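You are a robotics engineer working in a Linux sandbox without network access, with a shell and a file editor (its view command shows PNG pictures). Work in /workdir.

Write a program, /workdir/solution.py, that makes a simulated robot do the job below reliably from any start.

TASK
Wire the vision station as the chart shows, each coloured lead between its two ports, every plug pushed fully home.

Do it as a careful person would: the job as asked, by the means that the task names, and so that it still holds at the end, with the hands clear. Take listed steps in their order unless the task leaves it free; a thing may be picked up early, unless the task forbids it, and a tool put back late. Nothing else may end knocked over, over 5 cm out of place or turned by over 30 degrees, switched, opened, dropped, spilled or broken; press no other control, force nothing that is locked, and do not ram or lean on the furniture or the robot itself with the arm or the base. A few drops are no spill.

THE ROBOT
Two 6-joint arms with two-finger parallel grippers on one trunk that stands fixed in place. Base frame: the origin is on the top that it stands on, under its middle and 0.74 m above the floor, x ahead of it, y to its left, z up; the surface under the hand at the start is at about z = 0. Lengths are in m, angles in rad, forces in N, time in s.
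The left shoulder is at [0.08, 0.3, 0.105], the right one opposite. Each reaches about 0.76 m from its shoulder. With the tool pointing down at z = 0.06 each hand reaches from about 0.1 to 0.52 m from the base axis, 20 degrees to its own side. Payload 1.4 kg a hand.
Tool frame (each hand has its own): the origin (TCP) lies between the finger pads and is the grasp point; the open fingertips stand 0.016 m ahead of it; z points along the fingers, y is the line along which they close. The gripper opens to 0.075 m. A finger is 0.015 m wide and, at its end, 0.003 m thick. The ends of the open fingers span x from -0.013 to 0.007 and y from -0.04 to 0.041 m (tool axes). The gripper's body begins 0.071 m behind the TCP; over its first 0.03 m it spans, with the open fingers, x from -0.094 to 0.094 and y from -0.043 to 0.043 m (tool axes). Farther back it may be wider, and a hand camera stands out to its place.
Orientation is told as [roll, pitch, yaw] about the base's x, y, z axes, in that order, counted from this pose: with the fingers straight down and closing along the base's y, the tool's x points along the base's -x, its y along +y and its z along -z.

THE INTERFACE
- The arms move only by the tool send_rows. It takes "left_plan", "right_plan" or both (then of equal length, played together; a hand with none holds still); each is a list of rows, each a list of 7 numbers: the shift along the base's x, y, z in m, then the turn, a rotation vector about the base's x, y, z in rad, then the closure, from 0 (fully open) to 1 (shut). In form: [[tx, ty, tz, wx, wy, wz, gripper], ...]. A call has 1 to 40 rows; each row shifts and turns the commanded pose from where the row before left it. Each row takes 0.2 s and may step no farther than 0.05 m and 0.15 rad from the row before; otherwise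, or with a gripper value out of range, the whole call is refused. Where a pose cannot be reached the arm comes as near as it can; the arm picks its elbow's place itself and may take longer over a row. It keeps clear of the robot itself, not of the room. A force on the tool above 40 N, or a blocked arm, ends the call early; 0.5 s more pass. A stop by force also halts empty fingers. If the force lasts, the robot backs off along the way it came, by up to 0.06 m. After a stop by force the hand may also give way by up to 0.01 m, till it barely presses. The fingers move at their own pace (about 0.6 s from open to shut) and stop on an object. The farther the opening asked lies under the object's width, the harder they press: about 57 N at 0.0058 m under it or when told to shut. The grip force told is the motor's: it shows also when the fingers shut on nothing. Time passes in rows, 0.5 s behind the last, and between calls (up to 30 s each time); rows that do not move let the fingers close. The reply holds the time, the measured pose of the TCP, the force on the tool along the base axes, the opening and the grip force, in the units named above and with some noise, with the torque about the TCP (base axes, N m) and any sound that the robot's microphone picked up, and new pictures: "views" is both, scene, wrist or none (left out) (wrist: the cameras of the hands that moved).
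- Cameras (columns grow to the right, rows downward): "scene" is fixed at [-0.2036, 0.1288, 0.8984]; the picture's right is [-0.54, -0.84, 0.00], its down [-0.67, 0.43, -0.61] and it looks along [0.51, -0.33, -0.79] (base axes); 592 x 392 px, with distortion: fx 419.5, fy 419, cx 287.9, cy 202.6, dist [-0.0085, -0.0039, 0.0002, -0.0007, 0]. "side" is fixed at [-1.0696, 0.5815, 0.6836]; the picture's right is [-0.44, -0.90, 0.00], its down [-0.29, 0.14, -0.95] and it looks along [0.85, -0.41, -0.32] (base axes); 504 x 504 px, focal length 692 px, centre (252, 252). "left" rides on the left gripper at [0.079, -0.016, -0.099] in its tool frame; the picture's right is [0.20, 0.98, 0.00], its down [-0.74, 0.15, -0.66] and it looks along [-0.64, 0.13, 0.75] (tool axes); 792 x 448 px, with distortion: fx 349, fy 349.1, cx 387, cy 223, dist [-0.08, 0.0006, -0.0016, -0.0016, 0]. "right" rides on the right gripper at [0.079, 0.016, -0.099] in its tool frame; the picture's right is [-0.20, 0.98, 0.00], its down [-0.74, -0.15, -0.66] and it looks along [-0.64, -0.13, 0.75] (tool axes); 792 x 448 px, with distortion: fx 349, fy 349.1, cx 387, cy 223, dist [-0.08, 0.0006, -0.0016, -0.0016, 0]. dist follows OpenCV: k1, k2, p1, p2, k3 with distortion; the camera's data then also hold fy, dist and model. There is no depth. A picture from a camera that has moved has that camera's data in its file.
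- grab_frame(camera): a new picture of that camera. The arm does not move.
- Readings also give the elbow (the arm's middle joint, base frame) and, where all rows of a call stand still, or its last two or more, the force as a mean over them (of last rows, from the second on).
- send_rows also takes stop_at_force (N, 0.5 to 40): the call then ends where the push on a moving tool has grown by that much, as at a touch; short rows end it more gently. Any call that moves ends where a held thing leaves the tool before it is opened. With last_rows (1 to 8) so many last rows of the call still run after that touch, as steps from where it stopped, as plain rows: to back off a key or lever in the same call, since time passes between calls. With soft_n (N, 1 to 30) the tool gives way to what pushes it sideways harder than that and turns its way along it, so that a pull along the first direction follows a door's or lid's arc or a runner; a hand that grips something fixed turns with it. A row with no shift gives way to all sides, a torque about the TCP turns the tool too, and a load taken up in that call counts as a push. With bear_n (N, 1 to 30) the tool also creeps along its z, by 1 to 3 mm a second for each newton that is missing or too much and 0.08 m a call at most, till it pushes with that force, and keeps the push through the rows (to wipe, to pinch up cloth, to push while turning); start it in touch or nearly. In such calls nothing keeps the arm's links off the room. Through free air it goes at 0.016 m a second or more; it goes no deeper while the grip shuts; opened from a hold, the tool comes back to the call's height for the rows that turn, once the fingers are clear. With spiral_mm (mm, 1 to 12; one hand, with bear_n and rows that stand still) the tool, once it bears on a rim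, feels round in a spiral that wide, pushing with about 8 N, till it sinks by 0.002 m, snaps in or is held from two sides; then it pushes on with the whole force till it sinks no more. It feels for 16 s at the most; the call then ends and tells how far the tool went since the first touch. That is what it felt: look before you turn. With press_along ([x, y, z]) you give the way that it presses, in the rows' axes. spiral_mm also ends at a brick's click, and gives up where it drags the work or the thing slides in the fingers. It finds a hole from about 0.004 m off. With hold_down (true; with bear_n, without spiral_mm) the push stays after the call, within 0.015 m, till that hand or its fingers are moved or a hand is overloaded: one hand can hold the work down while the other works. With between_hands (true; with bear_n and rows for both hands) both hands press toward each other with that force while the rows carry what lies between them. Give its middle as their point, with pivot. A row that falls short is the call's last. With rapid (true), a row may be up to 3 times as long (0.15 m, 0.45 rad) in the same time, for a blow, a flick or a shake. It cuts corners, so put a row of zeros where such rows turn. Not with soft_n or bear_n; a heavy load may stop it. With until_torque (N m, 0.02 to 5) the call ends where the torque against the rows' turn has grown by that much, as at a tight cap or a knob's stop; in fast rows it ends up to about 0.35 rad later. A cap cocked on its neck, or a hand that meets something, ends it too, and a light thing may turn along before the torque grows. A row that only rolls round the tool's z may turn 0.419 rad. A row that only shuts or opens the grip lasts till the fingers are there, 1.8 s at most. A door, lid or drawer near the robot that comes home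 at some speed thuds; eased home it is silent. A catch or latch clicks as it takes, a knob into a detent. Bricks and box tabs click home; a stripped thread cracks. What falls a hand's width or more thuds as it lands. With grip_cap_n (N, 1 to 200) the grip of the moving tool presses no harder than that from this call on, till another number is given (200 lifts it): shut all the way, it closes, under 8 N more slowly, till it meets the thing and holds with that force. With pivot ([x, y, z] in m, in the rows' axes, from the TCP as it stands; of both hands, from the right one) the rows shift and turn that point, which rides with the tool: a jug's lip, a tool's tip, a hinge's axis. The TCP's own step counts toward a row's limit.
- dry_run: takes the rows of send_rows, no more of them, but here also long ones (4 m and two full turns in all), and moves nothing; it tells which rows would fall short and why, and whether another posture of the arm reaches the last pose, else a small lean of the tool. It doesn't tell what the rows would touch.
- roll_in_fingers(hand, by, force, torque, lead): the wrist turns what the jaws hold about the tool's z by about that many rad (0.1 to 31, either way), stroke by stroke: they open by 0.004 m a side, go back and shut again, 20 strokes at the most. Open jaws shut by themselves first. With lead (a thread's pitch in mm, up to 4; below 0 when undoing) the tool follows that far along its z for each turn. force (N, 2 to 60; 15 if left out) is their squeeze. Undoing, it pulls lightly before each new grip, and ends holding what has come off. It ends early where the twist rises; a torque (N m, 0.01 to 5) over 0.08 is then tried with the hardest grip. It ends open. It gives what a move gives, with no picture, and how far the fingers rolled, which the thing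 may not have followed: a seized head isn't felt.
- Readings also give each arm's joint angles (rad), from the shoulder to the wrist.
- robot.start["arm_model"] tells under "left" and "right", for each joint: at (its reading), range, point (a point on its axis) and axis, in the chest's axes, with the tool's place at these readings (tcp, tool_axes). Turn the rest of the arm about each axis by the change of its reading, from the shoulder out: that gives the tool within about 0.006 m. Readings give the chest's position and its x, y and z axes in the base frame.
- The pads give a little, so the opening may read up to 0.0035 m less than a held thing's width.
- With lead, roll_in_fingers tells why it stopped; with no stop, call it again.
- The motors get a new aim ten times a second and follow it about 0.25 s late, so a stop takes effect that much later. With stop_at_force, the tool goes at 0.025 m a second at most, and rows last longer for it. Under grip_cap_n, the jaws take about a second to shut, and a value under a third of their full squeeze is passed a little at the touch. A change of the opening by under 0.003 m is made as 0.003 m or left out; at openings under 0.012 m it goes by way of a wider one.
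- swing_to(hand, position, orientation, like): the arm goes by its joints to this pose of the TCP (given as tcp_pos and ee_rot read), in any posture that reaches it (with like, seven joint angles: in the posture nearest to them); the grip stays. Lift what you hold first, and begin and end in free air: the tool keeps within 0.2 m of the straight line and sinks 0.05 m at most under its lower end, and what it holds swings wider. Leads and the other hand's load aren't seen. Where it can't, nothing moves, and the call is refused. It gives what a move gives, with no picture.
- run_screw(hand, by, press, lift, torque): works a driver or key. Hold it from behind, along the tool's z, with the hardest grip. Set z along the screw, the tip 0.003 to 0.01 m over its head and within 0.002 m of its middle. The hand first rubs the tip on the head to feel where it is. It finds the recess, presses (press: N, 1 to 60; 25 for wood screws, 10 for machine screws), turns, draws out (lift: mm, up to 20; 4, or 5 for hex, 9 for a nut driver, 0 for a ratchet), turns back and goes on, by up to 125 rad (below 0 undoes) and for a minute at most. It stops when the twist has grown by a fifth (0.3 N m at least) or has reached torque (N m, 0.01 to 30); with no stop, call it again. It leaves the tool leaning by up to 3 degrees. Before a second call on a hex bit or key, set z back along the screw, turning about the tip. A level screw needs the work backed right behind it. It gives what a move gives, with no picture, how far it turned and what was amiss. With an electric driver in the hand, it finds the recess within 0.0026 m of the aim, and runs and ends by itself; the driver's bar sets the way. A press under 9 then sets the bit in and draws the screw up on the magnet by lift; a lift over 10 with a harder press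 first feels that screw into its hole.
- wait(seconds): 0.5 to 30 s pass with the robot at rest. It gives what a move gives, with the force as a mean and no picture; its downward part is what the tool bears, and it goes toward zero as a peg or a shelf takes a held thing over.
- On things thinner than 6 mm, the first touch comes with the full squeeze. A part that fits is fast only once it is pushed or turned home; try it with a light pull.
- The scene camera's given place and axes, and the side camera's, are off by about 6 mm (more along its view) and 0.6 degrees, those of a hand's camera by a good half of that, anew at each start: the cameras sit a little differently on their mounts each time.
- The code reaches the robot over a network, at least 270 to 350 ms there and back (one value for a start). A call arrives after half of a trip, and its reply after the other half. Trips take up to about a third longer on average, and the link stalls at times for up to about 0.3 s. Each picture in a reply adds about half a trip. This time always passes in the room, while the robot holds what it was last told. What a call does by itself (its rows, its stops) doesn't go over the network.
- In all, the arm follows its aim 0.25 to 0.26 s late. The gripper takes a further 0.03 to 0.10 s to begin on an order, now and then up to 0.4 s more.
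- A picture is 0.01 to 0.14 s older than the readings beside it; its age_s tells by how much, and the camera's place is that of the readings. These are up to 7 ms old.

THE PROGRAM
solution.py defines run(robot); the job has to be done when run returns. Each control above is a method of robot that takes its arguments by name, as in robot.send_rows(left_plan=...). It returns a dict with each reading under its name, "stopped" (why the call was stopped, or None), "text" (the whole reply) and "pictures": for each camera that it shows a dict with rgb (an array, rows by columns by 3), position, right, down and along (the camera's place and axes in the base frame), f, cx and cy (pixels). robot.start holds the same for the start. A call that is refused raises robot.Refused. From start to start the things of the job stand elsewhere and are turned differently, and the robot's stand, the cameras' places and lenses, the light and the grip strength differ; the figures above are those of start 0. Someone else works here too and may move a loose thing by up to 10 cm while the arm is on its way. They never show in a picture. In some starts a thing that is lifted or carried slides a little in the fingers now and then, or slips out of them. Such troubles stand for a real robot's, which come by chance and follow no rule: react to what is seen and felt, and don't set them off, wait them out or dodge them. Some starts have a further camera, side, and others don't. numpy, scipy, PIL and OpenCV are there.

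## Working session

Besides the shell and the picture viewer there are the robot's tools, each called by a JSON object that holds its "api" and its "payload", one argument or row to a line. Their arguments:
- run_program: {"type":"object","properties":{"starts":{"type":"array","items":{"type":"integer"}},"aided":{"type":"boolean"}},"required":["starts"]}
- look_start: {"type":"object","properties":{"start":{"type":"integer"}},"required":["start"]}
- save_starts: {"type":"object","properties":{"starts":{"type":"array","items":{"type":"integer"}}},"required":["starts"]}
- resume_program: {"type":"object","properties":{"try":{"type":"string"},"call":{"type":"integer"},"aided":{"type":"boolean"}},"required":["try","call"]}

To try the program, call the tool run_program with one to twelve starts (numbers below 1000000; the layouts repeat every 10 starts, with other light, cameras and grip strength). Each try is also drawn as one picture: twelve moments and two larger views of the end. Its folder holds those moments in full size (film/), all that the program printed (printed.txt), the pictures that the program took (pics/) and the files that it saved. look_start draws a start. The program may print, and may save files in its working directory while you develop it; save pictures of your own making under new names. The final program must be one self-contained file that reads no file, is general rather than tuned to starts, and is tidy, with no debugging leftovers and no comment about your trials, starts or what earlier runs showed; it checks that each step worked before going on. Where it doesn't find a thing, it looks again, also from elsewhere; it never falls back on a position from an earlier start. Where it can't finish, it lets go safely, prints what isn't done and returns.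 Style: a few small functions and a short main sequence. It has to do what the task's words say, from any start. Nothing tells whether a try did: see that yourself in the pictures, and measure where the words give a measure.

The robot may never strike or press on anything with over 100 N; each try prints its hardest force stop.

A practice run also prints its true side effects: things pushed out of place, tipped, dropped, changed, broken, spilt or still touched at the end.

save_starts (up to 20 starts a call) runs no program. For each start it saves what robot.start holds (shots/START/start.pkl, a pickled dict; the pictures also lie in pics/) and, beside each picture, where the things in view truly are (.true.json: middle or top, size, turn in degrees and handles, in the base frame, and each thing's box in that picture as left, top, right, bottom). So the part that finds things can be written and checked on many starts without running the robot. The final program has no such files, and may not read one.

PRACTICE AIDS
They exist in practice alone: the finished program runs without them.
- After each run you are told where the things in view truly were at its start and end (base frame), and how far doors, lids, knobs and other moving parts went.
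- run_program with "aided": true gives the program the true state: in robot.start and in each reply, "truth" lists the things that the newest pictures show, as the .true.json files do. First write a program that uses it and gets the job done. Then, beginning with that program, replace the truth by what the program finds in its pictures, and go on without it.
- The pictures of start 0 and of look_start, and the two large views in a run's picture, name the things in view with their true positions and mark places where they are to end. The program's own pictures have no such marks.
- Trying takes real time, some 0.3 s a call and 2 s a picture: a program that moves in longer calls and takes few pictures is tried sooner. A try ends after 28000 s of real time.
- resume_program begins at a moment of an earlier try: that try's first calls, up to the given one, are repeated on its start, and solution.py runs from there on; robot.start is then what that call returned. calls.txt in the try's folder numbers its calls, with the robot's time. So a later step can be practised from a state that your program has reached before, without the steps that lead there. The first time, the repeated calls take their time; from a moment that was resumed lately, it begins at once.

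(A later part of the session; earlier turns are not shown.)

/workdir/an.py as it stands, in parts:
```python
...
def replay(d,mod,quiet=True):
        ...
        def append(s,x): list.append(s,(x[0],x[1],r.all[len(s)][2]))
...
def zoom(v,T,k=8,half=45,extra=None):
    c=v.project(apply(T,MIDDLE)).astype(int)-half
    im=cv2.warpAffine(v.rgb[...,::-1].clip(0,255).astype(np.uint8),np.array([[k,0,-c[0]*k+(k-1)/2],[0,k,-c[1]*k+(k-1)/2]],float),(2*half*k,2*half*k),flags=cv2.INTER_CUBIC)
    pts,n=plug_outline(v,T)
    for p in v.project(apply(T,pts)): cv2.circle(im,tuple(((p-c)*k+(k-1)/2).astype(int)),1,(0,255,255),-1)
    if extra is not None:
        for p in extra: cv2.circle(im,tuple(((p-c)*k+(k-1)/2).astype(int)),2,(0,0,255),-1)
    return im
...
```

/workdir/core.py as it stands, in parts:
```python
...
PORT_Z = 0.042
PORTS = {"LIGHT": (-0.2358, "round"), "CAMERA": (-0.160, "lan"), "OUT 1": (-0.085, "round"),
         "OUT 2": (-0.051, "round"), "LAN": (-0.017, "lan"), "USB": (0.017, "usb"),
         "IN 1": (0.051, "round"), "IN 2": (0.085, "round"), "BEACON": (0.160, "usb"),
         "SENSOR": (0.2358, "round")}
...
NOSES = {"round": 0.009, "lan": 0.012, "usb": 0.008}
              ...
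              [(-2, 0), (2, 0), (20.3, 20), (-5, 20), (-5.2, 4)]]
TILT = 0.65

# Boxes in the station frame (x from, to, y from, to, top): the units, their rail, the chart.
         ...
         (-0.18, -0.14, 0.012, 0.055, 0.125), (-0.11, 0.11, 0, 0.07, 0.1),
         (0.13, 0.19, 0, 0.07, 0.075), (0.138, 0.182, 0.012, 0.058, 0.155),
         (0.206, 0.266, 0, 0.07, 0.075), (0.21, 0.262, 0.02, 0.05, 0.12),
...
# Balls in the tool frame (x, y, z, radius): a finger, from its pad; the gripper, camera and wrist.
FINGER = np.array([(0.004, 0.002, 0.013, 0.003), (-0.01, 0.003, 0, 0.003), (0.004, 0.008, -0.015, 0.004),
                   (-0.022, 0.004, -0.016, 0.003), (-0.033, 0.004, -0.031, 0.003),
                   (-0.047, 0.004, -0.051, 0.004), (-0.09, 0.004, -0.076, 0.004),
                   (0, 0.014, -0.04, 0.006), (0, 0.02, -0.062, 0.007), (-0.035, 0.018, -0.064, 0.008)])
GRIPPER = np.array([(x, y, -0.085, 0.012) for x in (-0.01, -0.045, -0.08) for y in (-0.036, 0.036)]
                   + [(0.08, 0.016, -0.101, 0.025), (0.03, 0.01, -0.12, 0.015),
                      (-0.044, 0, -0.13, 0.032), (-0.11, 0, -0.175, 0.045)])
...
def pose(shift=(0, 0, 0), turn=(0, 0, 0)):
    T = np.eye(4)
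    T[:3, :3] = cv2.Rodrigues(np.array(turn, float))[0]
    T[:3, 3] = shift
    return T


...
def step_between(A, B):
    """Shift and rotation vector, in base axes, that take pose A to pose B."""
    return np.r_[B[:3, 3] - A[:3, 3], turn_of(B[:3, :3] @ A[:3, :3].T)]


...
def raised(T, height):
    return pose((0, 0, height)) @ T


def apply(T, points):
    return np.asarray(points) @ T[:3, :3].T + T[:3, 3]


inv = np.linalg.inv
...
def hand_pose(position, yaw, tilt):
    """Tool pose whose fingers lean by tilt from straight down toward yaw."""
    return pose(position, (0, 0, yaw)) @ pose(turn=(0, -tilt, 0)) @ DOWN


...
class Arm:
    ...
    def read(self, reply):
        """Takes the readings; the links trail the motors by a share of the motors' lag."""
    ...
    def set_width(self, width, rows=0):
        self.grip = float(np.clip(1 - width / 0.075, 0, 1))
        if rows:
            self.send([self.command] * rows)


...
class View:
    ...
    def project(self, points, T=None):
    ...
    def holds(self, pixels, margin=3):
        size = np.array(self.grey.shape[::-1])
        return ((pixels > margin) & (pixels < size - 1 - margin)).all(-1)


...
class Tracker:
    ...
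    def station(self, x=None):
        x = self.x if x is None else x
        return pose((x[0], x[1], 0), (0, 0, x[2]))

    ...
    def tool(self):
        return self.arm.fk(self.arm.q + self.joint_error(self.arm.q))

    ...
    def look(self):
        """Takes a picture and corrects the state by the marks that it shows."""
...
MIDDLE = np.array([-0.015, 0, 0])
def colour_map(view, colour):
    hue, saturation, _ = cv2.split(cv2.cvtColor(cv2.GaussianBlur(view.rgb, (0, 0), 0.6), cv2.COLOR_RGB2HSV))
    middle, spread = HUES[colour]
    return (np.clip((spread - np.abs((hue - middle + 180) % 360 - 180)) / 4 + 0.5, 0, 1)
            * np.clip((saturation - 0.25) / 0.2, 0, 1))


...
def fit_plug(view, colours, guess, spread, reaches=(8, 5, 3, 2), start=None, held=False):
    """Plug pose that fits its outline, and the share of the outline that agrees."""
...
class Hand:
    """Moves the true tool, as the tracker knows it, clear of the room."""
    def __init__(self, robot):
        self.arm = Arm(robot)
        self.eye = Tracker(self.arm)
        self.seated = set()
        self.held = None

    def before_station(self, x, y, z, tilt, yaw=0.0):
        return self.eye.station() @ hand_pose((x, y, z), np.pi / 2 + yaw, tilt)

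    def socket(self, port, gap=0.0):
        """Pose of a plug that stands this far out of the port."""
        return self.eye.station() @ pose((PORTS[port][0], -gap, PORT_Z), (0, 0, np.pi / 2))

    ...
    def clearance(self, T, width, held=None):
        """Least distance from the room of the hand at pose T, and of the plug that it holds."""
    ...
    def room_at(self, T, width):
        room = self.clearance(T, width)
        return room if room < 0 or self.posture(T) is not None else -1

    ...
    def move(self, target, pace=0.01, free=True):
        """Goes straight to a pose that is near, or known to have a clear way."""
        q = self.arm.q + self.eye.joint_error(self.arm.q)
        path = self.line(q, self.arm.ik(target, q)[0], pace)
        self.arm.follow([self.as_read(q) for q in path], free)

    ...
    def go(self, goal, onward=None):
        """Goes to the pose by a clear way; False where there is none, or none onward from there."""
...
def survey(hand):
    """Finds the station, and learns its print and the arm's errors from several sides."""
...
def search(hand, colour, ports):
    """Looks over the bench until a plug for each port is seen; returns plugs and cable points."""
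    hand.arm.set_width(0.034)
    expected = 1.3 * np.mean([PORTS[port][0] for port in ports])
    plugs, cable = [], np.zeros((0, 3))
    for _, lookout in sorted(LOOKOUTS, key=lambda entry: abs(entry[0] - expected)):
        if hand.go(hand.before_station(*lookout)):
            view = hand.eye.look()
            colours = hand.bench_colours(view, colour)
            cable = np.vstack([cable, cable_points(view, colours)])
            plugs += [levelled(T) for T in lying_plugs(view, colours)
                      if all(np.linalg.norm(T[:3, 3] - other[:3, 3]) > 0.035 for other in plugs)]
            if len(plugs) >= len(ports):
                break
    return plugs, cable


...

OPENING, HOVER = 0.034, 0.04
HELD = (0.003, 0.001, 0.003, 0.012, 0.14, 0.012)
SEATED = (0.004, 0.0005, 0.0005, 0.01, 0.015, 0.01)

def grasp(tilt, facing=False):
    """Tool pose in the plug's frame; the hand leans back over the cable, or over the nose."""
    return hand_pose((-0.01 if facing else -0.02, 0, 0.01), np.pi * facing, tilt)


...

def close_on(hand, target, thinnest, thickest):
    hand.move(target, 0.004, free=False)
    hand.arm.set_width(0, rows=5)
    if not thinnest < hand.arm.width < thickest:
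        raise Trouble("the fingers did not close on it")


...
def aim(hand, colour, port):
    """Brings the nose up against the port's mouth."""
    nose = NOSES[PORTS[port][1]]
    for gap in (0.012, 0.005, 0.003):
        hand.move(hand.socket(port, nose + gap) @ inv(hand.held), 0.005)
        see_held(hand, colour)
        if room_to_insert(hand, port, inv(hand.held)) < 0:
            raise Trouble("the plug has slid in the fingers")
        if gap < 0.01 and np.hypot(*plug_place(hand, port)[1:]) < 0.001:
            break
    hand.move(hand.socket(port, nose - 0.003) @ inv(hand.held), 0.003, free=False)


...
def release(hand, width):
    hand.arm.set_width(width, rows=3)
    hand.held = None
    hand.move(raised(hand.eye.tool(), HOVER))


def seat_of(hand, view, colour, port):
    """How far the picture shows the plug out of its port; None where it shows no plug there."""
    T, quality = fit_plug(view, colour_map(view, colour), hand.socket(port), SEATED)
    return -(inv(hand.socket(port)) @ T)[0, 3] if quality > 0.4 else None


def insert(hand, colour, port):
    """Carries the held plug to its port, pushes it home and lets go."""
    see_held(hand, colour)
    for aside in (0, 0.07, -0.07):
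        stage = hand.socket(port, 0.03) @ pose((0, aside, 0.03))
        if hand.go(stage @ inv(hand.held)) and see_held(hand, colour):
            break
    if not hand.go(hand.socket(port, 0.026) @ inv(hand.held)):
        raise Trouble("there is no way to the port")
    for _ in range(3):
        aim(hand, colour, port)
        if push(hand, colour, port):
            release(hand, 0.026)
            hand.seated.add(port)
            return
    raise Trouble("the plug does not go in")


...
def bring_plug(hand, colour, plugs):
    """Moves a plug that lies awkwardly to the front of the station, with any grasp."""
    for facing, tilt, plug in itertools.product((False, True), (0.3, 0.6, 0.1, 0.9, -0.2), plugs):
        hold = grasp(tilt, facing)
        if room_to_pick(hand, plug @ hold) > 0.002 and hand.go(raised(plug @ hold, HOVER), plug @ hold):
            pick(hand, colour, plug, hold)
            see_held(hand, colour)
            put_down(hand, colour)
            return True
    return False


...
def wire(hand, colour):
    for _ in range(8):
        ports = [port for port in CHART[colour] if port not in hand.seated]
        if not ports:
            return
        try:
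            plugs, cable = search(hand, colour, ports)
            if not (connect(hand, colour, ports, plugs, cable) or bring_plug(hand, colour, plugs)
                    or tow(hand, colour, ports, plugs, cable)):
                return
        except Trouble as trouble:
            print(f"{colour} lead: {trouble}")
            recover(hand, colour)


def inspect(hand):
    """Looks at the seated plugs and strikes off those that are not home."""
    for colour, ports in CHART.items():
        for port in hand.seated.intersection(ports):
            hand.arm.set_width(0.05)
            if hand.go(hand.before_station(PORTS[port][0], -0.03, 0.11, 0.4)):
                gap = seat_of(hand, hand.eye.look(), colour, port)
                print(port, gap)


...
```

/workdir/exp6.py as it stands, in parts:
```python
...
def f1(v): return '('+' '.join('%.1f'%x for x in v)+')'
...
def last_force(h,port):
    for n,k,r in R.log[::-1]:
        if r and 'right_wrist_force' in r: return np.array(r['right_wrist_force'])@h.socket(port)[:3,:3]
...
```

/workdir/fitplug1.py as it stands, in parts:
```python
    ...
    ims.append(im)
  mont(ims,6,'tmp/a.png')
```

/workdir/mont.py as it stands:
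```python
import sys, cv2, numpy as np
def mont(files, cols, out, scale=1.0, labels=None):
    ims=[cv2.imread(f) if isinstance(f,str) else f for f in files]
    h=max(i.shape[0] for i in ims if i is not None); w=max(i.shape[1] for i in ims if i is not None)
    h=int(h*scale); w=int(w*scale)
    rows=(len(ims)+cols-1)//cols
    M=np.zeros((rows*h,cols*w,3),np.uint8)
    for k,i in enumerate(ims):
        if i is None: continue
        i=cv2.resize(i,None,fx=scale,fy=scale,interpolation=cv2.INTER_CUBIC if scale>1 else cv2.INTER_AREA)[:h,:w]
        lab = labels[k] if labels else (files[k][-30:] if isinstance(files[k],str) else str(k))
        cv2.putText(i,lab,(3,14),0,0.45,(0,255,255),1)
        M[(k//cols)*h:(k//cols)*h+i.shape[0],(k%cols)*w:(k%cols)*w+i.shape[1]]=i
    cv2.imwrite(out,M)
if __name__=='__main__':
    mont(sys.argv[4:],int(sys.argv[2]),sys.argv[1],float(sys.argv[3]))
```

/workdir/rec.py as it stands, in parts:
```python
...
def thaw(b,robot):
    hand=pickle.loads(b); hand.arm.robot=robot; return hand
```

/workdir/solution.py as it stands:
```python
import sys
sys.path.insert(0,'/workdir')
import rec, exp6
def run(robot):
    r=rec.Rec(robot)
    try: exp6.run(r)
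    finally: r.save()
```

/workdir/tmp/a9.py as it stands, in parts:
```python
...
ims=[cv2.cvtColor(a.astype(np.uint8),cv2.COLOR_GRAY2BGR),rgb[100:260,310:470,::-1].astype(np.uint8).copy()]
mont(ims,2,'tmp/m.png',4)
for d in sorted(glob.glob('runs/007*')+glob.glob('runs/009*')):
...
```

{"api": "run_program", "payload": {
  "starts": [0],
  "aided": true
}}

```text
start 0: the program ran to its end; ended at 470 s after 381 calls; force stops 0; side effects: none; picture: runs/014_start0/film.png
truly, at the start (base frame, m): green lead middle [0.198, -0.113, 0.004]; green plug middle [0.287, -0.18, 0.008], turned -81.0 degrees; green plug middle [0.26, -0.022, 0.008], turned -81.0 degrees; red lead middle [0.113, 0.071, 0.004]; red plug middle [0.205, 0.012, 0.008], turned -75.0 degrees; red plug middle [0.165, 0.167, 0.008], turned -75.0 degrees; yellow lead middle [0.563, -0.522, 0.004]; yellow plug middle [0.517, -0.423, 0.008], turned -22.0 degrees; yellow plug middle [0.665, -0.483, 0.008], turned -22.0 degrees; blue lead middle [0.425, -0.33, 0.004]; blue plug middle [0.379, -0.231, 0.008], turned -22.0 degrees; blue plug middle [0.527, -0.292, 0.008], turned -22.0 degrees; wiring chart middle [0.617, -0.042, 0.191], turned -55.0 degrees; leaflet middle [0.821, 0.284, 0.133], turned 135.0 degrees
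truly, at the end (base frame, m): green lead middle [0.28, -0.132, 0.032]; green plug middle [0.386, -0.127, 0.042], turned -45.0 degrees; green plug middle [0.285, -0.026, 0.042], turned -45.0 degrees; red lead middle [0.247, -0.087, 0.035]; red plug middle [0.361, -0.105, 0.042], turned -45.0 degrees; red plug middle [0.231, 0.026, 0.042], turned -46.0 degrees; yellow lead middle [0.45, -0.291, 0.036]; yellow plug middle [0.433, -0.177, 0.042], turned -44.0 degrees; yellow plug middle [0.563, -0.306, 0.042], turned -45.0 degrees; blue lead middle [0.406, -0.257, 0.032]; blue plug middle [0.409, -0.152, 0.042], turned -46.0 degrees; blue plug middle [0.51, -0.255, 0.042], turned -43.0 degrees; wiring chart middle [0.617, -0.042, 0.191], turned -55.0 degrees; leaflet middle [0.821, 0.284, 0.133], turned 135.0 degrees
. cmd (3.0 0.1 0.7) F (-3.4 -0.9 -0.5) at (-7.2 -0.1 -0.4 -0.2 0.3 -0.2)  19 
[292]     . cmd (6.0 0.0 0.3) F (-5.7 -0.2 -2.7) at (-5.8 -0.3 0.2 0.2 -0.0 -0.2)  19 
[294]     . cmd (9.0 0.0 0.2) F (-7.6 -0.8 -1.5) at (-4.9 -0.5 -0.1 0.2 -0.2 -0.2)  19 
[296]     . cmd (12.0 0.0 0.1) F (-12.4 -0.9 -2.4) at (-4.5 -0.4 0.1 -0.2 -0.1 -0.2)  18 
[298]     . cmd (15.0 0.0 0.0) F (-16.9 1.7 -2.7) at (-4.0 -0.4 0.1 -0.2 -0.1 -0.3)  19 
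[300]     . cmd (18.0 0.0 0.0) F (-16.9 -0.5 -4.2) at (-3.6 -0.4 0.1 -0.3 -0.0 -0.0)  19 
[302]     . cmd (21.0 0.0 0.0) F (-21.1 1.3 -2.7) at (0.6 -0.4 0.0 -0.6 -1.3 0.3)  19 snap
[304]     . cmd (0.0 0.0 0.0) F (-1.3 2.2 -2.2) at (0.9 -0.4 -0.0 -0.1 -1.0 0.4)  19 snap
[304]   PUSH IN 1 True aimed (-7.7 -0.1 -0.8) end (0.9 -0.4 -0.0) steps 9 light 3 Fmax 21 snap
[309] search yellow ['SENSOR'] (258 -91 8 y-40) 66
[311]  pick (258 -91 8 y-40) tilt 0.65
[319]  insert SENSOR width 0.0161
[320]   . held True (0.9 0.6 -1.5 0.8 -1.1 0.5) seen 7
[323]   . held False (0.9 0.6 -1.5 0.8 -1.1 0.5) seen 8
[326]   . held True (-1.2 0.5 -1.1 0.3 0.2 -0.3) seen 16
[330]   . held False (-1.2 0.5 -1.1 0.3 0.2 -0.3) seen 7
[332]   . held False (-1.2 0.5 -1.1 0.3 0.2 -0.3) seen 7
[334]   . held False (-1.2 0.5 -1.1 0.3 0.2 -0.3) seen 6
[337]     . cmd (2.0 0.0 0.0) F (-3.6 1.8 -1.2) at (-7.9 1.4 -0.4 0.2 0.1 0.3) UNSEEN 6 
[339]     . cmd (3.0 -0.7 0.2) F (-3.8 1.7 -1.4) at (-7.1 1.0 -0.1 0.1 -0.2 0.4) UNSEEN 6 
[341]     . cmd (4.0 -1.4 0.3) F (-5.6 3.2 -1.0) at (-5.9 0.3 0.4 -0.0 -0.5 0.4) UNSEEN 6 
[343]     . cmd (7.0 -0.7 0.1) F (-10.9 4.7 -2.4) at (-5.5 0.3 0.4 0.1 -0.5 0.3) UNSEEN 6 
[345]     . cmd (10.0 -0.3 0.1) F (-8.8 -0.4 -0.7) at (-3.3 0.2 -0.1 0.1 -0.7 0.5) UNSEEN 6 
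[347]     . cmd (13.0 -0.2 0.0) F (-14.8 2.7 -2.0) at (-2.7 0.3 -0.1 0.3 -0.4 0.6) UNSEEN 6 
[349]     . cmd (16.0 -0.1 0.0) F (-16.5 1.3 -1.7) at (-2.2 0.3 -0.0 0.3 -0.6 0.5) UNSEEN 6 
[351]     . cmd (19.0 -0.0 0.0) F (-18.7 0.7 -1.7) at (2.0 0.4 -0.0 -0.2 -0.8 0.7) UNSEEN 6 snap
[353]     . cmd (0.0 0.0 0.0) F (-2.4 3.0 -2.2) at (1.5 0.2 -0.1 -0.1 -0.6 0.5) UNSEEN 6 snap
[353]   PUSH SENSOR True aimed (-9.1 1.6 -1.0) end (1.5 0.2 -0.1) steps 9 light 4 Fmax 19 snap
[355]  > inspect
LAN -0.0002802916673478595
CAMERA 0.00015800095999762842
BEACON 0.0018146698786971338
USB 0.0006637871599970702
LIGHT 0.00025021290020618703
OUT 2 0.00031102305433072797
IN 1 0.00026749476138929196
SENSOR None
seated {'BEACON', 'IN 1', 'OUT 2', 'SENSOR', 'LIGHT', 'USB', 'CAMERA', 'LAN'}
cpu 23
```

```bash
cd /workdir; cat > summ.sh <<'E'
#!/bin/bash
# compact log of runs
for d in "$@"; do echo "== $d"; grep -v ' \. ' $d/printed.txt | grep -v "insert .* width 0.016" | uniq | cut -c1-135 | sed "s/'//g"; done
E
chmod +x summ.sh; ./summ.sh runs/014_start0; awk '/insert BEACON/,/PUSH BEACON True/' runs/014_start0/printed.txt | cut -c1-110
```

```text
== runs/014_start0
[17] search green [CAMERA, LAN] (-42 -109 6 y-36) (-174 -15 6 y-33) 391
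[19]  pick (-174 -15 6 y-33) tilt 0.65
[52]   PUSH CAMERA True aimed (-9.6 -0.7 0.1) end (0.9 0.4 0.2) steps 7 light 2 Fmax 19 snap
[57] search green [LAN] (-14 -96 6 y-19) 516
[59]  pick (-14 -96 6 y-19) tilt 0.65
[92]   PUSH LAN True aimed (-10.9 -0.1 -0.3) end (2.8 -0.3 -0.6) steps 7 light 2 Fmax 23 snap
[100] search blue [USB, BEACON] (44 -78 8 y23) (193 -16 7 y23) 594
[102]  pick (44 -78 8 y23) tilt 0.65
[135]   PUSH USB True aimed (-6.2 0.6 -0.2) end (1.9 -0.1 -0.0) steps 7 light 2 Fmax 19 snap
[140] search blue [BEACON] (189 -16 9 y-9) 123
[142]  pick (189 -16 9 y-9) tilt 0.65
[180]   PUSH BEACON True aimed (-6.6 -0.7 0.3) end (-0.8 -0.1 0.2) steps 10 light 2 Fmax 38 snap
[185] search red [LIGHT, OUT 2] (-236 -29 7 y-28) (-379 56 6 y-30) 369
[187]  pick (-236 -29 7 y-28) tilt 0.6
[218]   PUSH OUT 2 True aimed (-7.5 -1.7 -0.2) end (0.4 0.1 -0.2) steps 7 light 3 Fmax 20 snap
[223] search red [LIGHT] (-215 -42 6 y9) 228
[225]  pick (-215 -42 6 y9) tilt 0.65
[260]   PUSH LIGHT True aimed (-8.2 0.3 -1.9) end (0.0 -0.4 0.2) steps 8 light 4 Fmax 15 snap
[265] search yellow [IN 1, SENSOR] (279 -116 7 y22) (432 -53 6 y21) 240
[267]  pick (279 -116 7 y22) tilt 0.65
[304]   PUSH IN 1 True aimed (-7.7 -0.1 -0.8) end (0.9 -0.4 -0.0) steps 9 light 3 Fmax 21 snap
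[309] search yellow [SENSOR] (258 -91 8 y-40) 66
[311]  pick (258 -91 8 y-40) tilt 0.65
[353]   PUSH SENSOR True aimed (-9.1 1.6 -1.0) end (1.5 0.2 -0.1) steps 9 light 4 Fmax 19 snap
[355]  > inspect
LAN -0.0002802916673478595
CAMERA 0.00015800095999762842
BEACON 0.0018146698786971338
USB 0.0006637871599970702
LIGHT 0.00025021290020618703
OUT 2 0.00031102305433072797
IN 1 0.00026749476138929196
SENSOR None
seated {BEACON, IN 1, OUT 2, SENSOR, LIGHT, USB, CAMERA, LAN}
cpu 23
[149]  insert BEACON width 0.0161
[150]   . held True (2.6 0.6 -2.1 1.0 -2.4 0.9) seen 11
[153]   . held True (1.6 0.7 -2.2 1.4 -0.2 0.5) seen 17
[157]   . held True (1.1 0.8 -1.8 1.4 -0.9 0.7) seen 15
[159]   . held True (1.3 0.7 -2.0 1.4 -0.4 0.4) seen 15
[162]     . cmd (2.0 0.0 0.0) F (-1.7 0.3 -1.4) at (-7.4 -0.7 0.3 -0.4 0.8 -0.0)  12 
[164]     . cmd (5.0 0.0 0.0) F (-3.6 -0.6 -2.9) at (-6.3 -0.4 0.3 -0.4 0.5 -0.0)  13 
[166]     . cmd (8.0 0.0 0.0) F (-8.5 1.1 -1.3) at (-5.3 -0.2 0.2 -0.1 0.5 -0.0)  13 
[168]     . cmd (11.0 0.0 0.0) F (-13.9 2.2 -3.6) at (-4.8 -0.2 0.2 0.2 0.4 -0.3)  13 
[170]     . cmd (14.0 0.0 0.0) F (-17.1 0.2 -1.7) at (-4.9 -0.2 0.3 0.0 0.6 -0.4)  13 
[172]     . cmd (17.0 0.0 0.0) F (-18.0 0.0 -3.1) at (-4.3 -0.1 0.2 0.2 0.3 -0.5)  13 
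[174]     . cmd (20.0 0.0 0.0) F (-23.3 1.6 -2.8) at (-3.8 -0.2 0.2 -0.1 0.1 -0.6)  13 
[176]     . cmd (23.0 0.0 0.0) F (-25.2 1.5 -6.6) at (-1.4 -0.1 0.2 0.4 -1.0 -0.4)  13 
[178]     . cmd (26.0 0.0 0.0) F (-38.1 5.8 -6.3) at (-0.1 -0.0 0.2 0.6 -1.6 -0.6)  13 snap
[180]     . cmd (0.0 0.0 0.0) F (-1.7 0.7 -3.2) at (-0.8 -0.1 0.2 0.9 -1.0 -0.4)  13 snap
[180]   PUSH BEACON True aimed (-6.6 -0.7 0.3) end (-0.8 -0.1 0.2) steps 10 light 2 Fmax 38 snap
```

```bash
cd /workdir && cat > tmp/a11.py <<'E'
import sys; sys.path.insert(0,'/workdir')
from an import *
V=replay('runs/014_start0','core')
ims=[];lab=[]
for n in (174,178):
    v=min(V,key=lambda v:abs(v.n-n)); ims.append(v.rgb[:,:,::-1].astype(np.uint8).copy()); lab.append(str(v.n))
    T=inv(v.station)@v.tool; f=FINGER+(0,0.008,0,0); B=np.vstack([GRIPPER,f]); print(n,(np.c_[apply(T,B[:,:3]),B[:,3]]*1e3).round(0)[[1,3,5,8,9,12,13,14,15,16,19]].tolist())
for v in V[-8:]:
    t=[x for x in v.truth if x['name']=='blue plug']
    print(v.n,[(x['centre'],x['yaw'],x['tilt']) for x in t])
for v in V[-6:-4]:
    im=v.rgb[:,:,::-1].astype(np.uint8).copy()
    for p in ('USB','BEACON'):
        T=v.station@pose((PORTS[p][0],0,PORT_Z),(0,0,np.pi/2))
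        if v.holds(v.project(apply(T,MIDDLE))): ims.append(zoom(v,T,6,37)); lab.append(p)
mont(ims[:2],2,'tmp/a.png',0.95,lab); mont(ims[2:],4,'tmp/b.png',0.85,lab[2:]); mont(['tmp/a.png','tmp/b.png'],1,'tmp/m.png',1,['',''])
E
python3 tmp/a11.py
```

```text
174 [[123.0, -68.0, 127.0, 12.0], [123.0, -40.0, 148.0, 12.0], [123.0, -12.0, 170.0, 12.0], [158.0, -69.0, 184.0, 32.0], [157.0, -44.0, 260.0, 45.0], [144.0, -36.0, 63.0, 4.0], [148.0, -16.0, 80.0, 3.0], [148.0, -17.0, 99.0, 3.0], [148.0, -18.0, 123.0, 4.0], [147.0, 1.0, 169.0, 4.0], [133.0, -35.0, 126.0, 8.0]]
178 [[124.0, -66.0, 126.0, 12.0], [124.0, -39.0, 148.0, 12.0], [125.0, -12.0, 170.0, 12.0], [160.0, -68.0, 182.0, 32.0], [160.0, -45.0, 259.0, 45.0], [144.0, -33.0, 63.0, 4.0], [149.0, -14.0, 80.0, 3.0], [149.0, -15.0, 98.0, 3.0], [149.0, -16.0, 123.0, 4.0], [149.0, 1.0, 169.0, 4.0], [134.0, -34.0, 125.0, 8.0]]
358 [([0.409, -0.152, 0.042], -46.0, 90), ([0.51, -0.255, 0.042], -43.0, 91)]
361 [([0.409, -0.152, 0.042], -46.0, 90), ([0.51, -0.255, 0.042], -43.0, 91)]
364 [([0.409, -0.152, 0.042], -46.0, 90), ([0.51, -0.255, 0.042], -43.0, 91)]
367 [([0.409, -0.152, 0.042], -46.0, 90), ([0.51, -0.255, 0.042], -43.0, 91)]
370 [([0.409, -0.152, 0.042], -46.0, 90), ([0.51, -0.255, 0.042], -43.0, 91)]
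373 [([0.409, -0.152, 0.042], -46.0, 90), ([0.51, -0.255, 0.042], -43.0, 91)]
376 [([0.409, -0.152, 0.042], -46.0, 90), ([0.51, -0.255, 0.042], -43.0, 91)]
379 [([0.409, -0.152, 0.042], -46.0, 90), ([0.51, -0.255, 0.042], -43.0, 91)]
```

View /workdir/tmp/m.png

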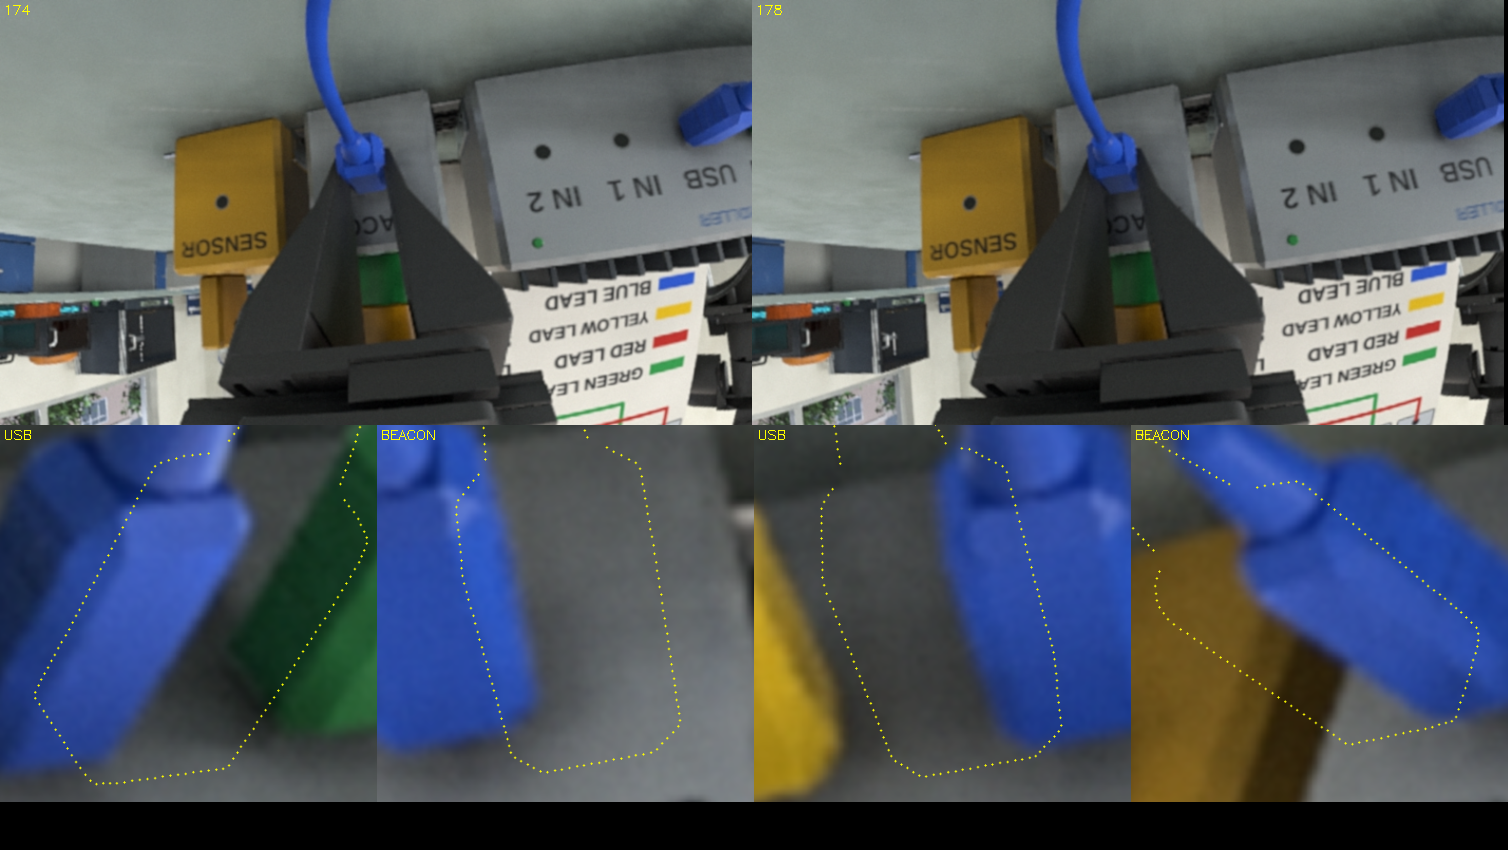

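```bash
cd /workdir && python3 -c "
import pickle;print(sorted(pickle.load(open('runs/014_start0/snaps.pkl','rb'))))"; sed -i 's/for port in hand.seated.intersection(ports):/for port in sorted(hand.seated.intersection(ports)):/' core.py; cat > exp7.py <<'E'
"""dev: resume"""
import core, rec, pickle, exp6
def main(robot):
    h=rec.thaw(pickle.load(open('/workdir/runs/014_start0/snaps.pkl','rb'))[137],robot)
    core.TILT=0.85
    core.wire(h,'blue'); core.inspect(h)
def run(robot): exp6.run(robot,main)
E
sed -i 's/exp6/exp7/g' solution.py
```

```text
[14, 25, 54, 65, 94, 108, 137, 149, 182, 193, 220, 231, 262, 273, 306, 319]
```

{"api": "resume_program", "payload": {
  "try": "014_start0",
  "call": 137,
  "aided": true
}}

```text
start 0: the program ran to its end; ended at 252 s after 63 calls; force stops 0; side effects: none; picture: runs/015_start0/film.png
truly, at the start (base frame, m): green lead middle [0.198, -0.113, 0.004]; green plug middle [0.287, -0.18, 0.008], turned -81.0 degrees; green plug middle [0.26, -0.022, 0.008], turned -81.0 degrees; red lead middle [0.113, 0.071, 0.004]; red plug middle [0.205, 0.012, 0.008], turned -75.0 degrees; red plug middle [0.165, 0.167, 0.008], turned -75.0 degrees; yellow lead middle [0.563, -0.522, 0.004]; yellow plug middle [0.517, -0.423, 0.008], turned -22.0 degrees; yellow plug middle [0.665, -0.483, 0.008], turned -22.0 degrees; blue lead middle [0.425, -0.33, 0.004]; blue plug middle [0.379, -0.231, 0.008], turned -22.0 degrees; blue plug middle [0.527, -0.292, 0.008], turned -22.0 degrees; wiring chart middle [0.617, -0.042, 0.191], turned -55.0 degrees; leaflet middle [0.821, 0.284, 0.133], turned 135.0 degrees
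truly, at the end (base frame, m): green lead middle [0.28, -0.132, 0.033]; green plug middle [0.386, -0.127, 0.042], turned -45.0 degrees; green plug middle [0.285, -0.026, 0.042], turned -45.0 degrees; red lead middle [0.113, 0.071, 0.004]; red plug middle [0.205, 0.012, 0.008], turned -75.0 degrees; red plug middle [0.165, 0.167, 0.008], turned -75.0 degrees; yellow lead middle [0.563, -0.522, 0.004]; yellow plug middle [0.517, -0.423, 0.008], turned -22.0 degrees; yellow plug middle [0.665, -0.483, 0.008], turned -22.0 degrees; blue lead middle [0.404, -0.256, 0.03]; blue plug middle [0.409, -0.152, 0.042], turned -46.0 degrees; blue plug middle [0.51, -0.254, 0.041], turned -46.0 degrees; wiring chart middle [0.617, -0.042, 0.191], turned -55.0 degrees; leaflet middle [0.821, 0.284, 0.133], turned 135.0 degrees
[3] search blue ['BEACON'] (189 -16 9 y-9) 99
[5]  pick (189 -16 9 y-9) tilt 0.85
blue lead: the plug is no longer where it was
[6]  > recover
[11] search blue ['BEACON'] (189 -16 9 y-9) 139
[13]  pick (189 -16 9 y-9) tilt 0.85
[22]  insert BEACON width 0.0161
[23]   . held True (-3.0 1.1 -5.2 0.6 13.8 1.0) seen 12
[26]   . held True (-2.2 0.7 -4.3 0.3 11.7 0.1) seen 18
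[30]   . held True (-2.3 0.7 -4.6 0.5 12.2 0.2) seen 16
[32]   . held True (-2.4 0.8 -4.5 0.5 12.2 0.4) seen 15
[34]   . held True (-2.7 0.7 -4.4 0.5 12.2 0.1) seen 15
[37]     . cmd (2.0 0.0 0.0) F (-0.8 -0.2 -1.0) at (-8.1 0.2 -0.2 0.2 0.5 -0.3)  14 
[39]     . cmd (5.0 0.0 0.0) F (-4.9 -0.6 -3.4) at (-7.7 0.2 0.0 0.2 0.1 -0.5)  14 
[41]     . cmd (8.0 0.0 0.0) F (-8.6 1.8 -2.4) at (-6.6 0.1 -0.2 -0.2 0.0 -0.2)  14 
[43]     . cmd (11.0 0.0 0.0) F (-12.2 2.7 -2.1) at (-5.2 0.0 -0.0 -0.2 -0.5 0.2)  13 
[45]     . cmd (14.0 0.0 0.0) F (-16.3 3.3 -1.1) at (-4.3 -0.1 -0.1 -0.5 -0.4 0.1)  14 
[47]     . cmd (17.0 0.0 0.0) F (-17.6 1.6 -2.5) at (-1.6 0.3 -2.4 0.2 4.8 0.7)  13 snap
[49]     . cmd (0.0 0.0 0.0) F (1.9 -3.6 1.4) at (-2.5 0.4 -2.3 0.8 0.4 -0.7)  13 snap
[49]   PUSH BEACON True aimed (-8.3 0.5 -0.3) end (-2.5 0.4 -2.3) steps 7 light 2 Fmax 18 snap
[51]  > inspect
CAMERA 0.0004388500341375723
LAN -0.0007568336346799875
BEACON 0.0020630472577598535
USB 0.00037802206926362825
cpu 5
```

```bash
cd /workdir && cat > exp7.py <<'E'
"""dev: resume"""
import core, rec, pickle, exp6
from core import *
from exp6 import f1
def main(robot):
    h=rec.thaw(pickle.load(open('/workdir/runs/014_start0/snaps.pkl','rb'))[14],robot); arm=h.arm
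    arm.set_width(0.017)
    for port,tilts in (('BEACON',(0.5,0.65,0.75)),('SENSOR',(0.4,0.6)),('IN 1',(0.35,0.5,0.65)),('CAMERA',(0.3,0.5)),('LIGHT',(0.25,0.4))):
        for tilt in tilts:
            x=PORTS[port][0]
            if not h.go(h.before_station(x,-0.06,0.052,tilt)): continue
            h.eye.look(); y=-0.05
            for k in range(14):
                h.move(h.before_station(x,y,0.052,tilt),0.003,free=y<-0.04); h.eye.look()
                T=inv(h.eye.station())@h.eye.tool()
                if y-T[1,3]>0.007: break
                y+=0.005
            print(port,tilt,'stops at',f1(T[:3,3]*1e3),'tilt %.2f'%np.arctan2(T[1,2],-T[2,2]),'model clearance %.1f'%(1e3*h.clearance(h.eye.tool(),0.017)),'F',f1(exp6.last_force(h,port)))
            h.move(h.before_station(x,-0.06,0.052,tilt))
def run(robot): exp6.run(robot,main)
E
```

```text
(no output)
```

{"api": "resume_program", "payload": {
  "try": "014_start0",
  "call": 14
}}

```text
start 0: the program ran to its end; ended at 307 s after 246 calls; force stops 0; side effects: none; picture: runs/016_start0/film.png
truly, at the start (base frame, m): green lead middle [0.198, -0.113, 0.004]; green plug middle [0.287, -0.18, 0.008], turned -81.0 degrees; green plug middle [0.26, -0.022, 0.008], turned -81.0 degrees; red lead middle [0.113, 0.071, 0.004]; red plug middle [0.205, 0.012, 0.008], turned -75.0 degrees; red plug middle [0.165, 0.167, 0.008], turned -75.0 degrees; yellow lead middle [0.563, -0.522, 0.004]; yellow plug middle [0.517, -0.423, 0.008], turned -22.0 degrees; yellow plug middle [0.665, -0.483, 0.008], turned -22.0 degrees; blue lead middle [0.425, -0.33, 0.004]; blue plug middle [0.379, -0.231, 0.008], turned -22.0 degrees; blue plug middle [0.527, -0.292, 0.008], turned -22.0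 degrees; wiring chart middle [0.617, -0.042, 0.191], turned -55.0 degrees; leaflet middle [0.821, 0.284, 0.133], turned 135.0 degrees
truly, at the end (base frame, m): green lead middle [0.198, -0.113, 0.004]; green plug middle [0.287, -0.18, 0.008], turned -81.0 degrees; green plug middle [0.26, -0.022, 0.008], turned -81.0 degrees; red lead middle [0.113, 0.071, 0.004]; red plug middle [0.205, 0.012, 0.008], turned -75.0 degrees; red plug middle [0.165, 0.167, 0.008], turned -75.0 degrees; yellow lead middle [0.563, -0.522, 0.004]; yellow plug middle [0.517, -0.423, 0.008], turned -22.0 degrees; yellow plug middle [0.665, -0.483, 0.008], turned -22.0 degrees; blue lead middle [0.425, -0.33, 0.004]; blue plug middle [0.379, -0.231, 0.008], turned -22.0 degrees; blue plug middle [0.527, -0.292, 0.008], turned -22.0 degrees; wiring chart middle [0.617, -0.042, 0.191], turned -55.0 degrees; leaflet middle [0.821, 0.284, 0.133], turned 135.0 degrees
BEACON 0.5 stops at (159.5 -38.0 53.5) tilt 0.48 model clearance 4.8 F (-10.4 3.7 1.6)
BEACON 0.65 stops at (159.8 -23.7 52.5) tilt 0.64 model clearance 10.6 F (-8.4 3.0 -0.2)
BEACON 0.75 stops at (161.1 -14.1 53.7) tilt 0.73 model clearance 3.5 F (-12.3 4.6 4.3)
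SENSOR 0.4 stops at (233.4 -20.7 52.6) tilt 0.38 model clearance 3.1 F (-7.5 3.8 0.4)
SENSOR 0.6 stops at (236.1 -16.0 53.0) tilt 0.58 model clearance 4.0 F (-7.7 3.0 0.9)
IN 1 0.35 stops at (49.3 -30.9 53.2) tilt 0.32 model clearance 6.2 F (-6.8 1.4 0.9)
IN 1 0.5 stops at (50.9 -22.3 51.9) tilt 0.48 model clearance 4.3 F (-5.7 0.4 1.0)
IN 1 0.65 stops at (51.4 -16.3 53.1) tilt 0.62 model clearance 4.4 F (-10.5 1.6 4.2)
CAMERA 0.3 stops at (-159.1 -31.3 55.1) tilt 0.26 model clearance 7.3 F (-9.3 -0.8 2.9)
CAMERA 0.5 stops at (-159.7 -17.7 52.9) tilt 0.48 model clearance 3.1 F (-7.3 -1.6 3.4)
LIGHT 0.25 stops at (-235.1 -31.4 53.8) tilt 0.22 model clearance 5.5 F (-6.7 -0.1 0.6)
LIGHT 0.4 stops at (-234.3 -24.5 53.8) tilt 0.37 model clearance 6.7 F (-8.0 -0.9 2.7)
cpu 14
```

```bash
cd /workdir
python3 - <<'E'
s=open('core.py').read()
def rep(a,b):
    global s
    assert s.count(a)==1,(s.count(a),a)
    s=s.replace(a,b)
def between(a,b,new):
    global s
    i=s.index(a); j=s.index(b,i) if b else len(s); s=s[:i]+new+s[j:]
rep("(0.138, 0.182, 0.012, 0.058, 0.155)","(0.136, 0.184, 0.01, 0.06, 0.175)")
between("FINGER = np.array(","GRIPPER =",'''FINGER = np.vstack([np.linspace((-0.012, 0.003, 0.004, 0.003), (-0.058, 0.004, -0.058, 0.003), 14),
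                    [(0.004, 0.002, 0.013, 0.003), (0.004, 0.008, -0.015, 0.004), (0, 0.014, -0.04, 0.006),
                     (0, 0.02, -0.062, 0.007), (-0.035, 0.018, -0.064, 0.008), (-0.091, 0.004, -0.074, 0.004)]])
''')
rep("TILT = 0.65\n","")
rep('''        self.seated = set()
        self.held = None
''','''        self.seated, self.tried, self.held = set(), [], None
''')
rep("OPENING, HOVER = 0.034, 0.04","OPENING, HOVER, TILT, STANDOFF = 0.034, 0.04, 0.65, 0.008")
between("def grasp(tilt","def close_on(",'''def grasp(tilt, back=0.022, facing=False):
    """Tool pose in the plug's frame; the hand leans back over the cable, or over the nose."""
    return hand_pose((-back, 0, 0.01), np.pi * facing, tilt)


def room_to_pick(hand, T):
    return min(hand.room_at(T, OPENING), hand.room_at(raised(T, HOVER), OPENING))


def room_to_insert(hand, port, hold):
    gaps = 0, NOSES[PORTS[port][1]] + STANDOFF
    return min(hand.room_at(hand.socket(port, gap) @ hold, 0.022) for gap in gaps)


def times_tried(hand, T):
    return sum(np.linalg.norm(step_between(T, other) / np.repeat((0.02, 0.12), 3)) < 1 for other in hand.tried)


def direct_grasps(hand, plug, port):
    """Grasps that serve both to pick the plug up and to push it in, with their cost."""
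    for tilt, back in itertools.product(np.arange(0.35, 0.81, 0.05), (0.022, 0.026)):
        hold = grasp(tilt, back)
        room = min(room_to_pick(hand, plug @ hold), room_to_insert(hand, port, hold))
        if room > 0.0015:
            yield (0.1 * abs(tilt - TILT) + 3 * back + 15 * max(0.006 - room, 0)
                   + 0.1 * times_tried(hand, plug @ hold)), hold


''')
rep('''    view = hand.eye.look()
    near = [T''','''    hand.tried.append(plug @ hold)
    view = hand.eye.look()
    near = [T''')
rep("for gap in (0.012, 0.005, 0.003):","for gap in (STANDOFF, 0.004, 0.003):")
rep("if gap < 0.01 and np.hypot","if gap < STANDOFF and np.hypot")
rep("if not hand.go(hand.socket(port, 0.026) @ inv(hand.held)):","if not hand.go(hand.socket(port, NOSES[PORTS[port][1]] + STANDOFF) @ inv(hand.held)):")
rep('''            release(hand, 0.026)
            hand.seated.add(port)
            return
''','''            hand.seated.add(port)
            release(hand, 0.026)
            return
''')
rep('''        hold = grasp(tilt, facing)
        if room_to_pick(hand, plug @ hold) > 0.002 and hand.go(raised(plug @ hold, HOVER), plug @ hold):''','''        hold = grasp(tilt, 0.01 if facing else 0.022, facing)
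        T = plug @ hold
        if times_tried(hand, T) < 2 and room_to_pick(hand, T) > 0.002 and hand.go(raised(T, HOVER), T):''')
between("def seat_of(","def insert(","")
between("def inspect(hand):",None,'''def seat_of(hand, colour, port):
    """How far the plug is seen to stand out of its port; None where no plug is seen there."""
    x = PORTS[port][0]
    for aside, y, yaw in ((0, -0.03, 0), (-0.04, -0.04, -0.8), (0.04, -0.04, 0.8)):
        if hand.go(hand.before_station(x + aside, y - 0.02, 0.11, 0.35, yaw)):
            view = hand.eye.look()
            T, quality = fit_plug(view, colour_map(view, colour), hand.socket(port), SEATED)
            print("   seat", port, yaw, round(quality, 2), (1e3 * (inv(hand.socket(port)) @ T)[:3, 3]).round(1))
    return 0


def inspect(hand):
    """Looks at the seated plugs and strikes off those that are not home."""
    hand.arm.set_width(0.05)
    for port, colour in sorted(((port, colour) for colour in CHART for port in CHART[colour]), key=lambda p: PORTS[p[0]]):
        if port in hand.seated:
            seat_of(hand, colour, port)


def run(robot):
    hand = Hand(robot)
    survey(hand)
    for colour in list(CHART) * 2:
        wire(hand, colour)
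    inspect(hand)
    hand.go(hand.before_station(0, -0.12, 0.15, 0.3))
    print("seated", len(hand.seated))
''')
rep("    for _ in range(8):\n        ports","    for _ in range(5):\n        ports")
open('core.py','w').write(s)
E
sed -i 's/exp7/exp6/g' solution.py; cat > tmp/a12.py <<'E'
import sys; sys.path.insert(0,'/workdir')
from an import *
import pickle
ST={0:(0.401,-0.133,-0.788),4:(0.336,-0.064,-0.785),2:(.4242,-.1276,-.7777),5:(.3342,-.0578,-.7761),6:(.3483,-.0594,-.7793)}
class R: start=pickle.load(open('shots/0/start.pkl','rb'))
h=Hand(R)
for s in (0,2,4,5,6):
    h.eye.x[:3]=ST[s]
    for port in ('LIGHT','IN 1','BEACON','SENSOR')[:4 if s in(0,2) else 1]:
        print(s,port,[[int(round(1e3*max(-0.009,room_to_insert(h,port,grasp(t,b))))) for t in np.arange(.35,.81,.05)] for b in (0.022,0.026)])
E
python3 tmp/a12.py
```

```text
0 LIGHT [[-2, -1, 1, 2, 4, 6, 7, 7, 7, 8], [1, 3, 5, 6, 8, 10, 11, 11, 11, 12]]
0 IN 1 [[-3, -3, -2, 0, 3, 5, 7, 7, 7, 8], [-3, -1, 2, 4, 7, 9, 11, 11, 11, 12]]
0 BEACON [[-4, -4, -4, -4, -4, -4, 0, 6, 7, 8], [-4, -4, -4, -4, -4, -1, 4, 10, 11, 12]]
0 SENSOR [[0, 1, 2, 4, 5, 6, 7, 7, 7, 8], [4, 4, 4, 5, 8, 10, 11, 11, 11, 12]]
2 LIGHT [[-2, -1, 1, 2, 4, 6, 7, 7, 7, 8], [1, 3, 5, 6, 8, 10, 11, 11, 11, 12]]
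2 IN 1 [[-3, -3, -2, 0, 3, 5, 7, 7, 7, 8], [-3, -1, 2, 4, 7, 9, 11, 11, 11, 12]]
2 BEACON [[-4, -4, -4, -4, -4, -4, 0, 6, 7, 8], [-4, -4, -4, -4, -4, -1, 4, 10, 11, 12]]
2 SENSOR [[0, 1, 2, 4, 5, 6, 7, 7, 7, 8], [4, 4, 4, 5, 8, 10, 11, 11, 11, 12]]
4 LIGHT [[-2, -1, 1, -4, -9, -9, -9, -9, -9, -9], [1, 3, -1, -7, -9, -9, -9, -9, -9, -9]]
5 LIGHT [[-2, -1, 0, -6, -9, -9, -9, -9, -9, -9], [1, 3, -2, -8, -9, -9, -9, -9, -9, -9]]
6 LIGHT [[-2, -1, 1, 2, 3, 0, -1, -2, -3, -3], [1, 3, 5, 3, 0, -3, -4, -5, -5, -6]]
```

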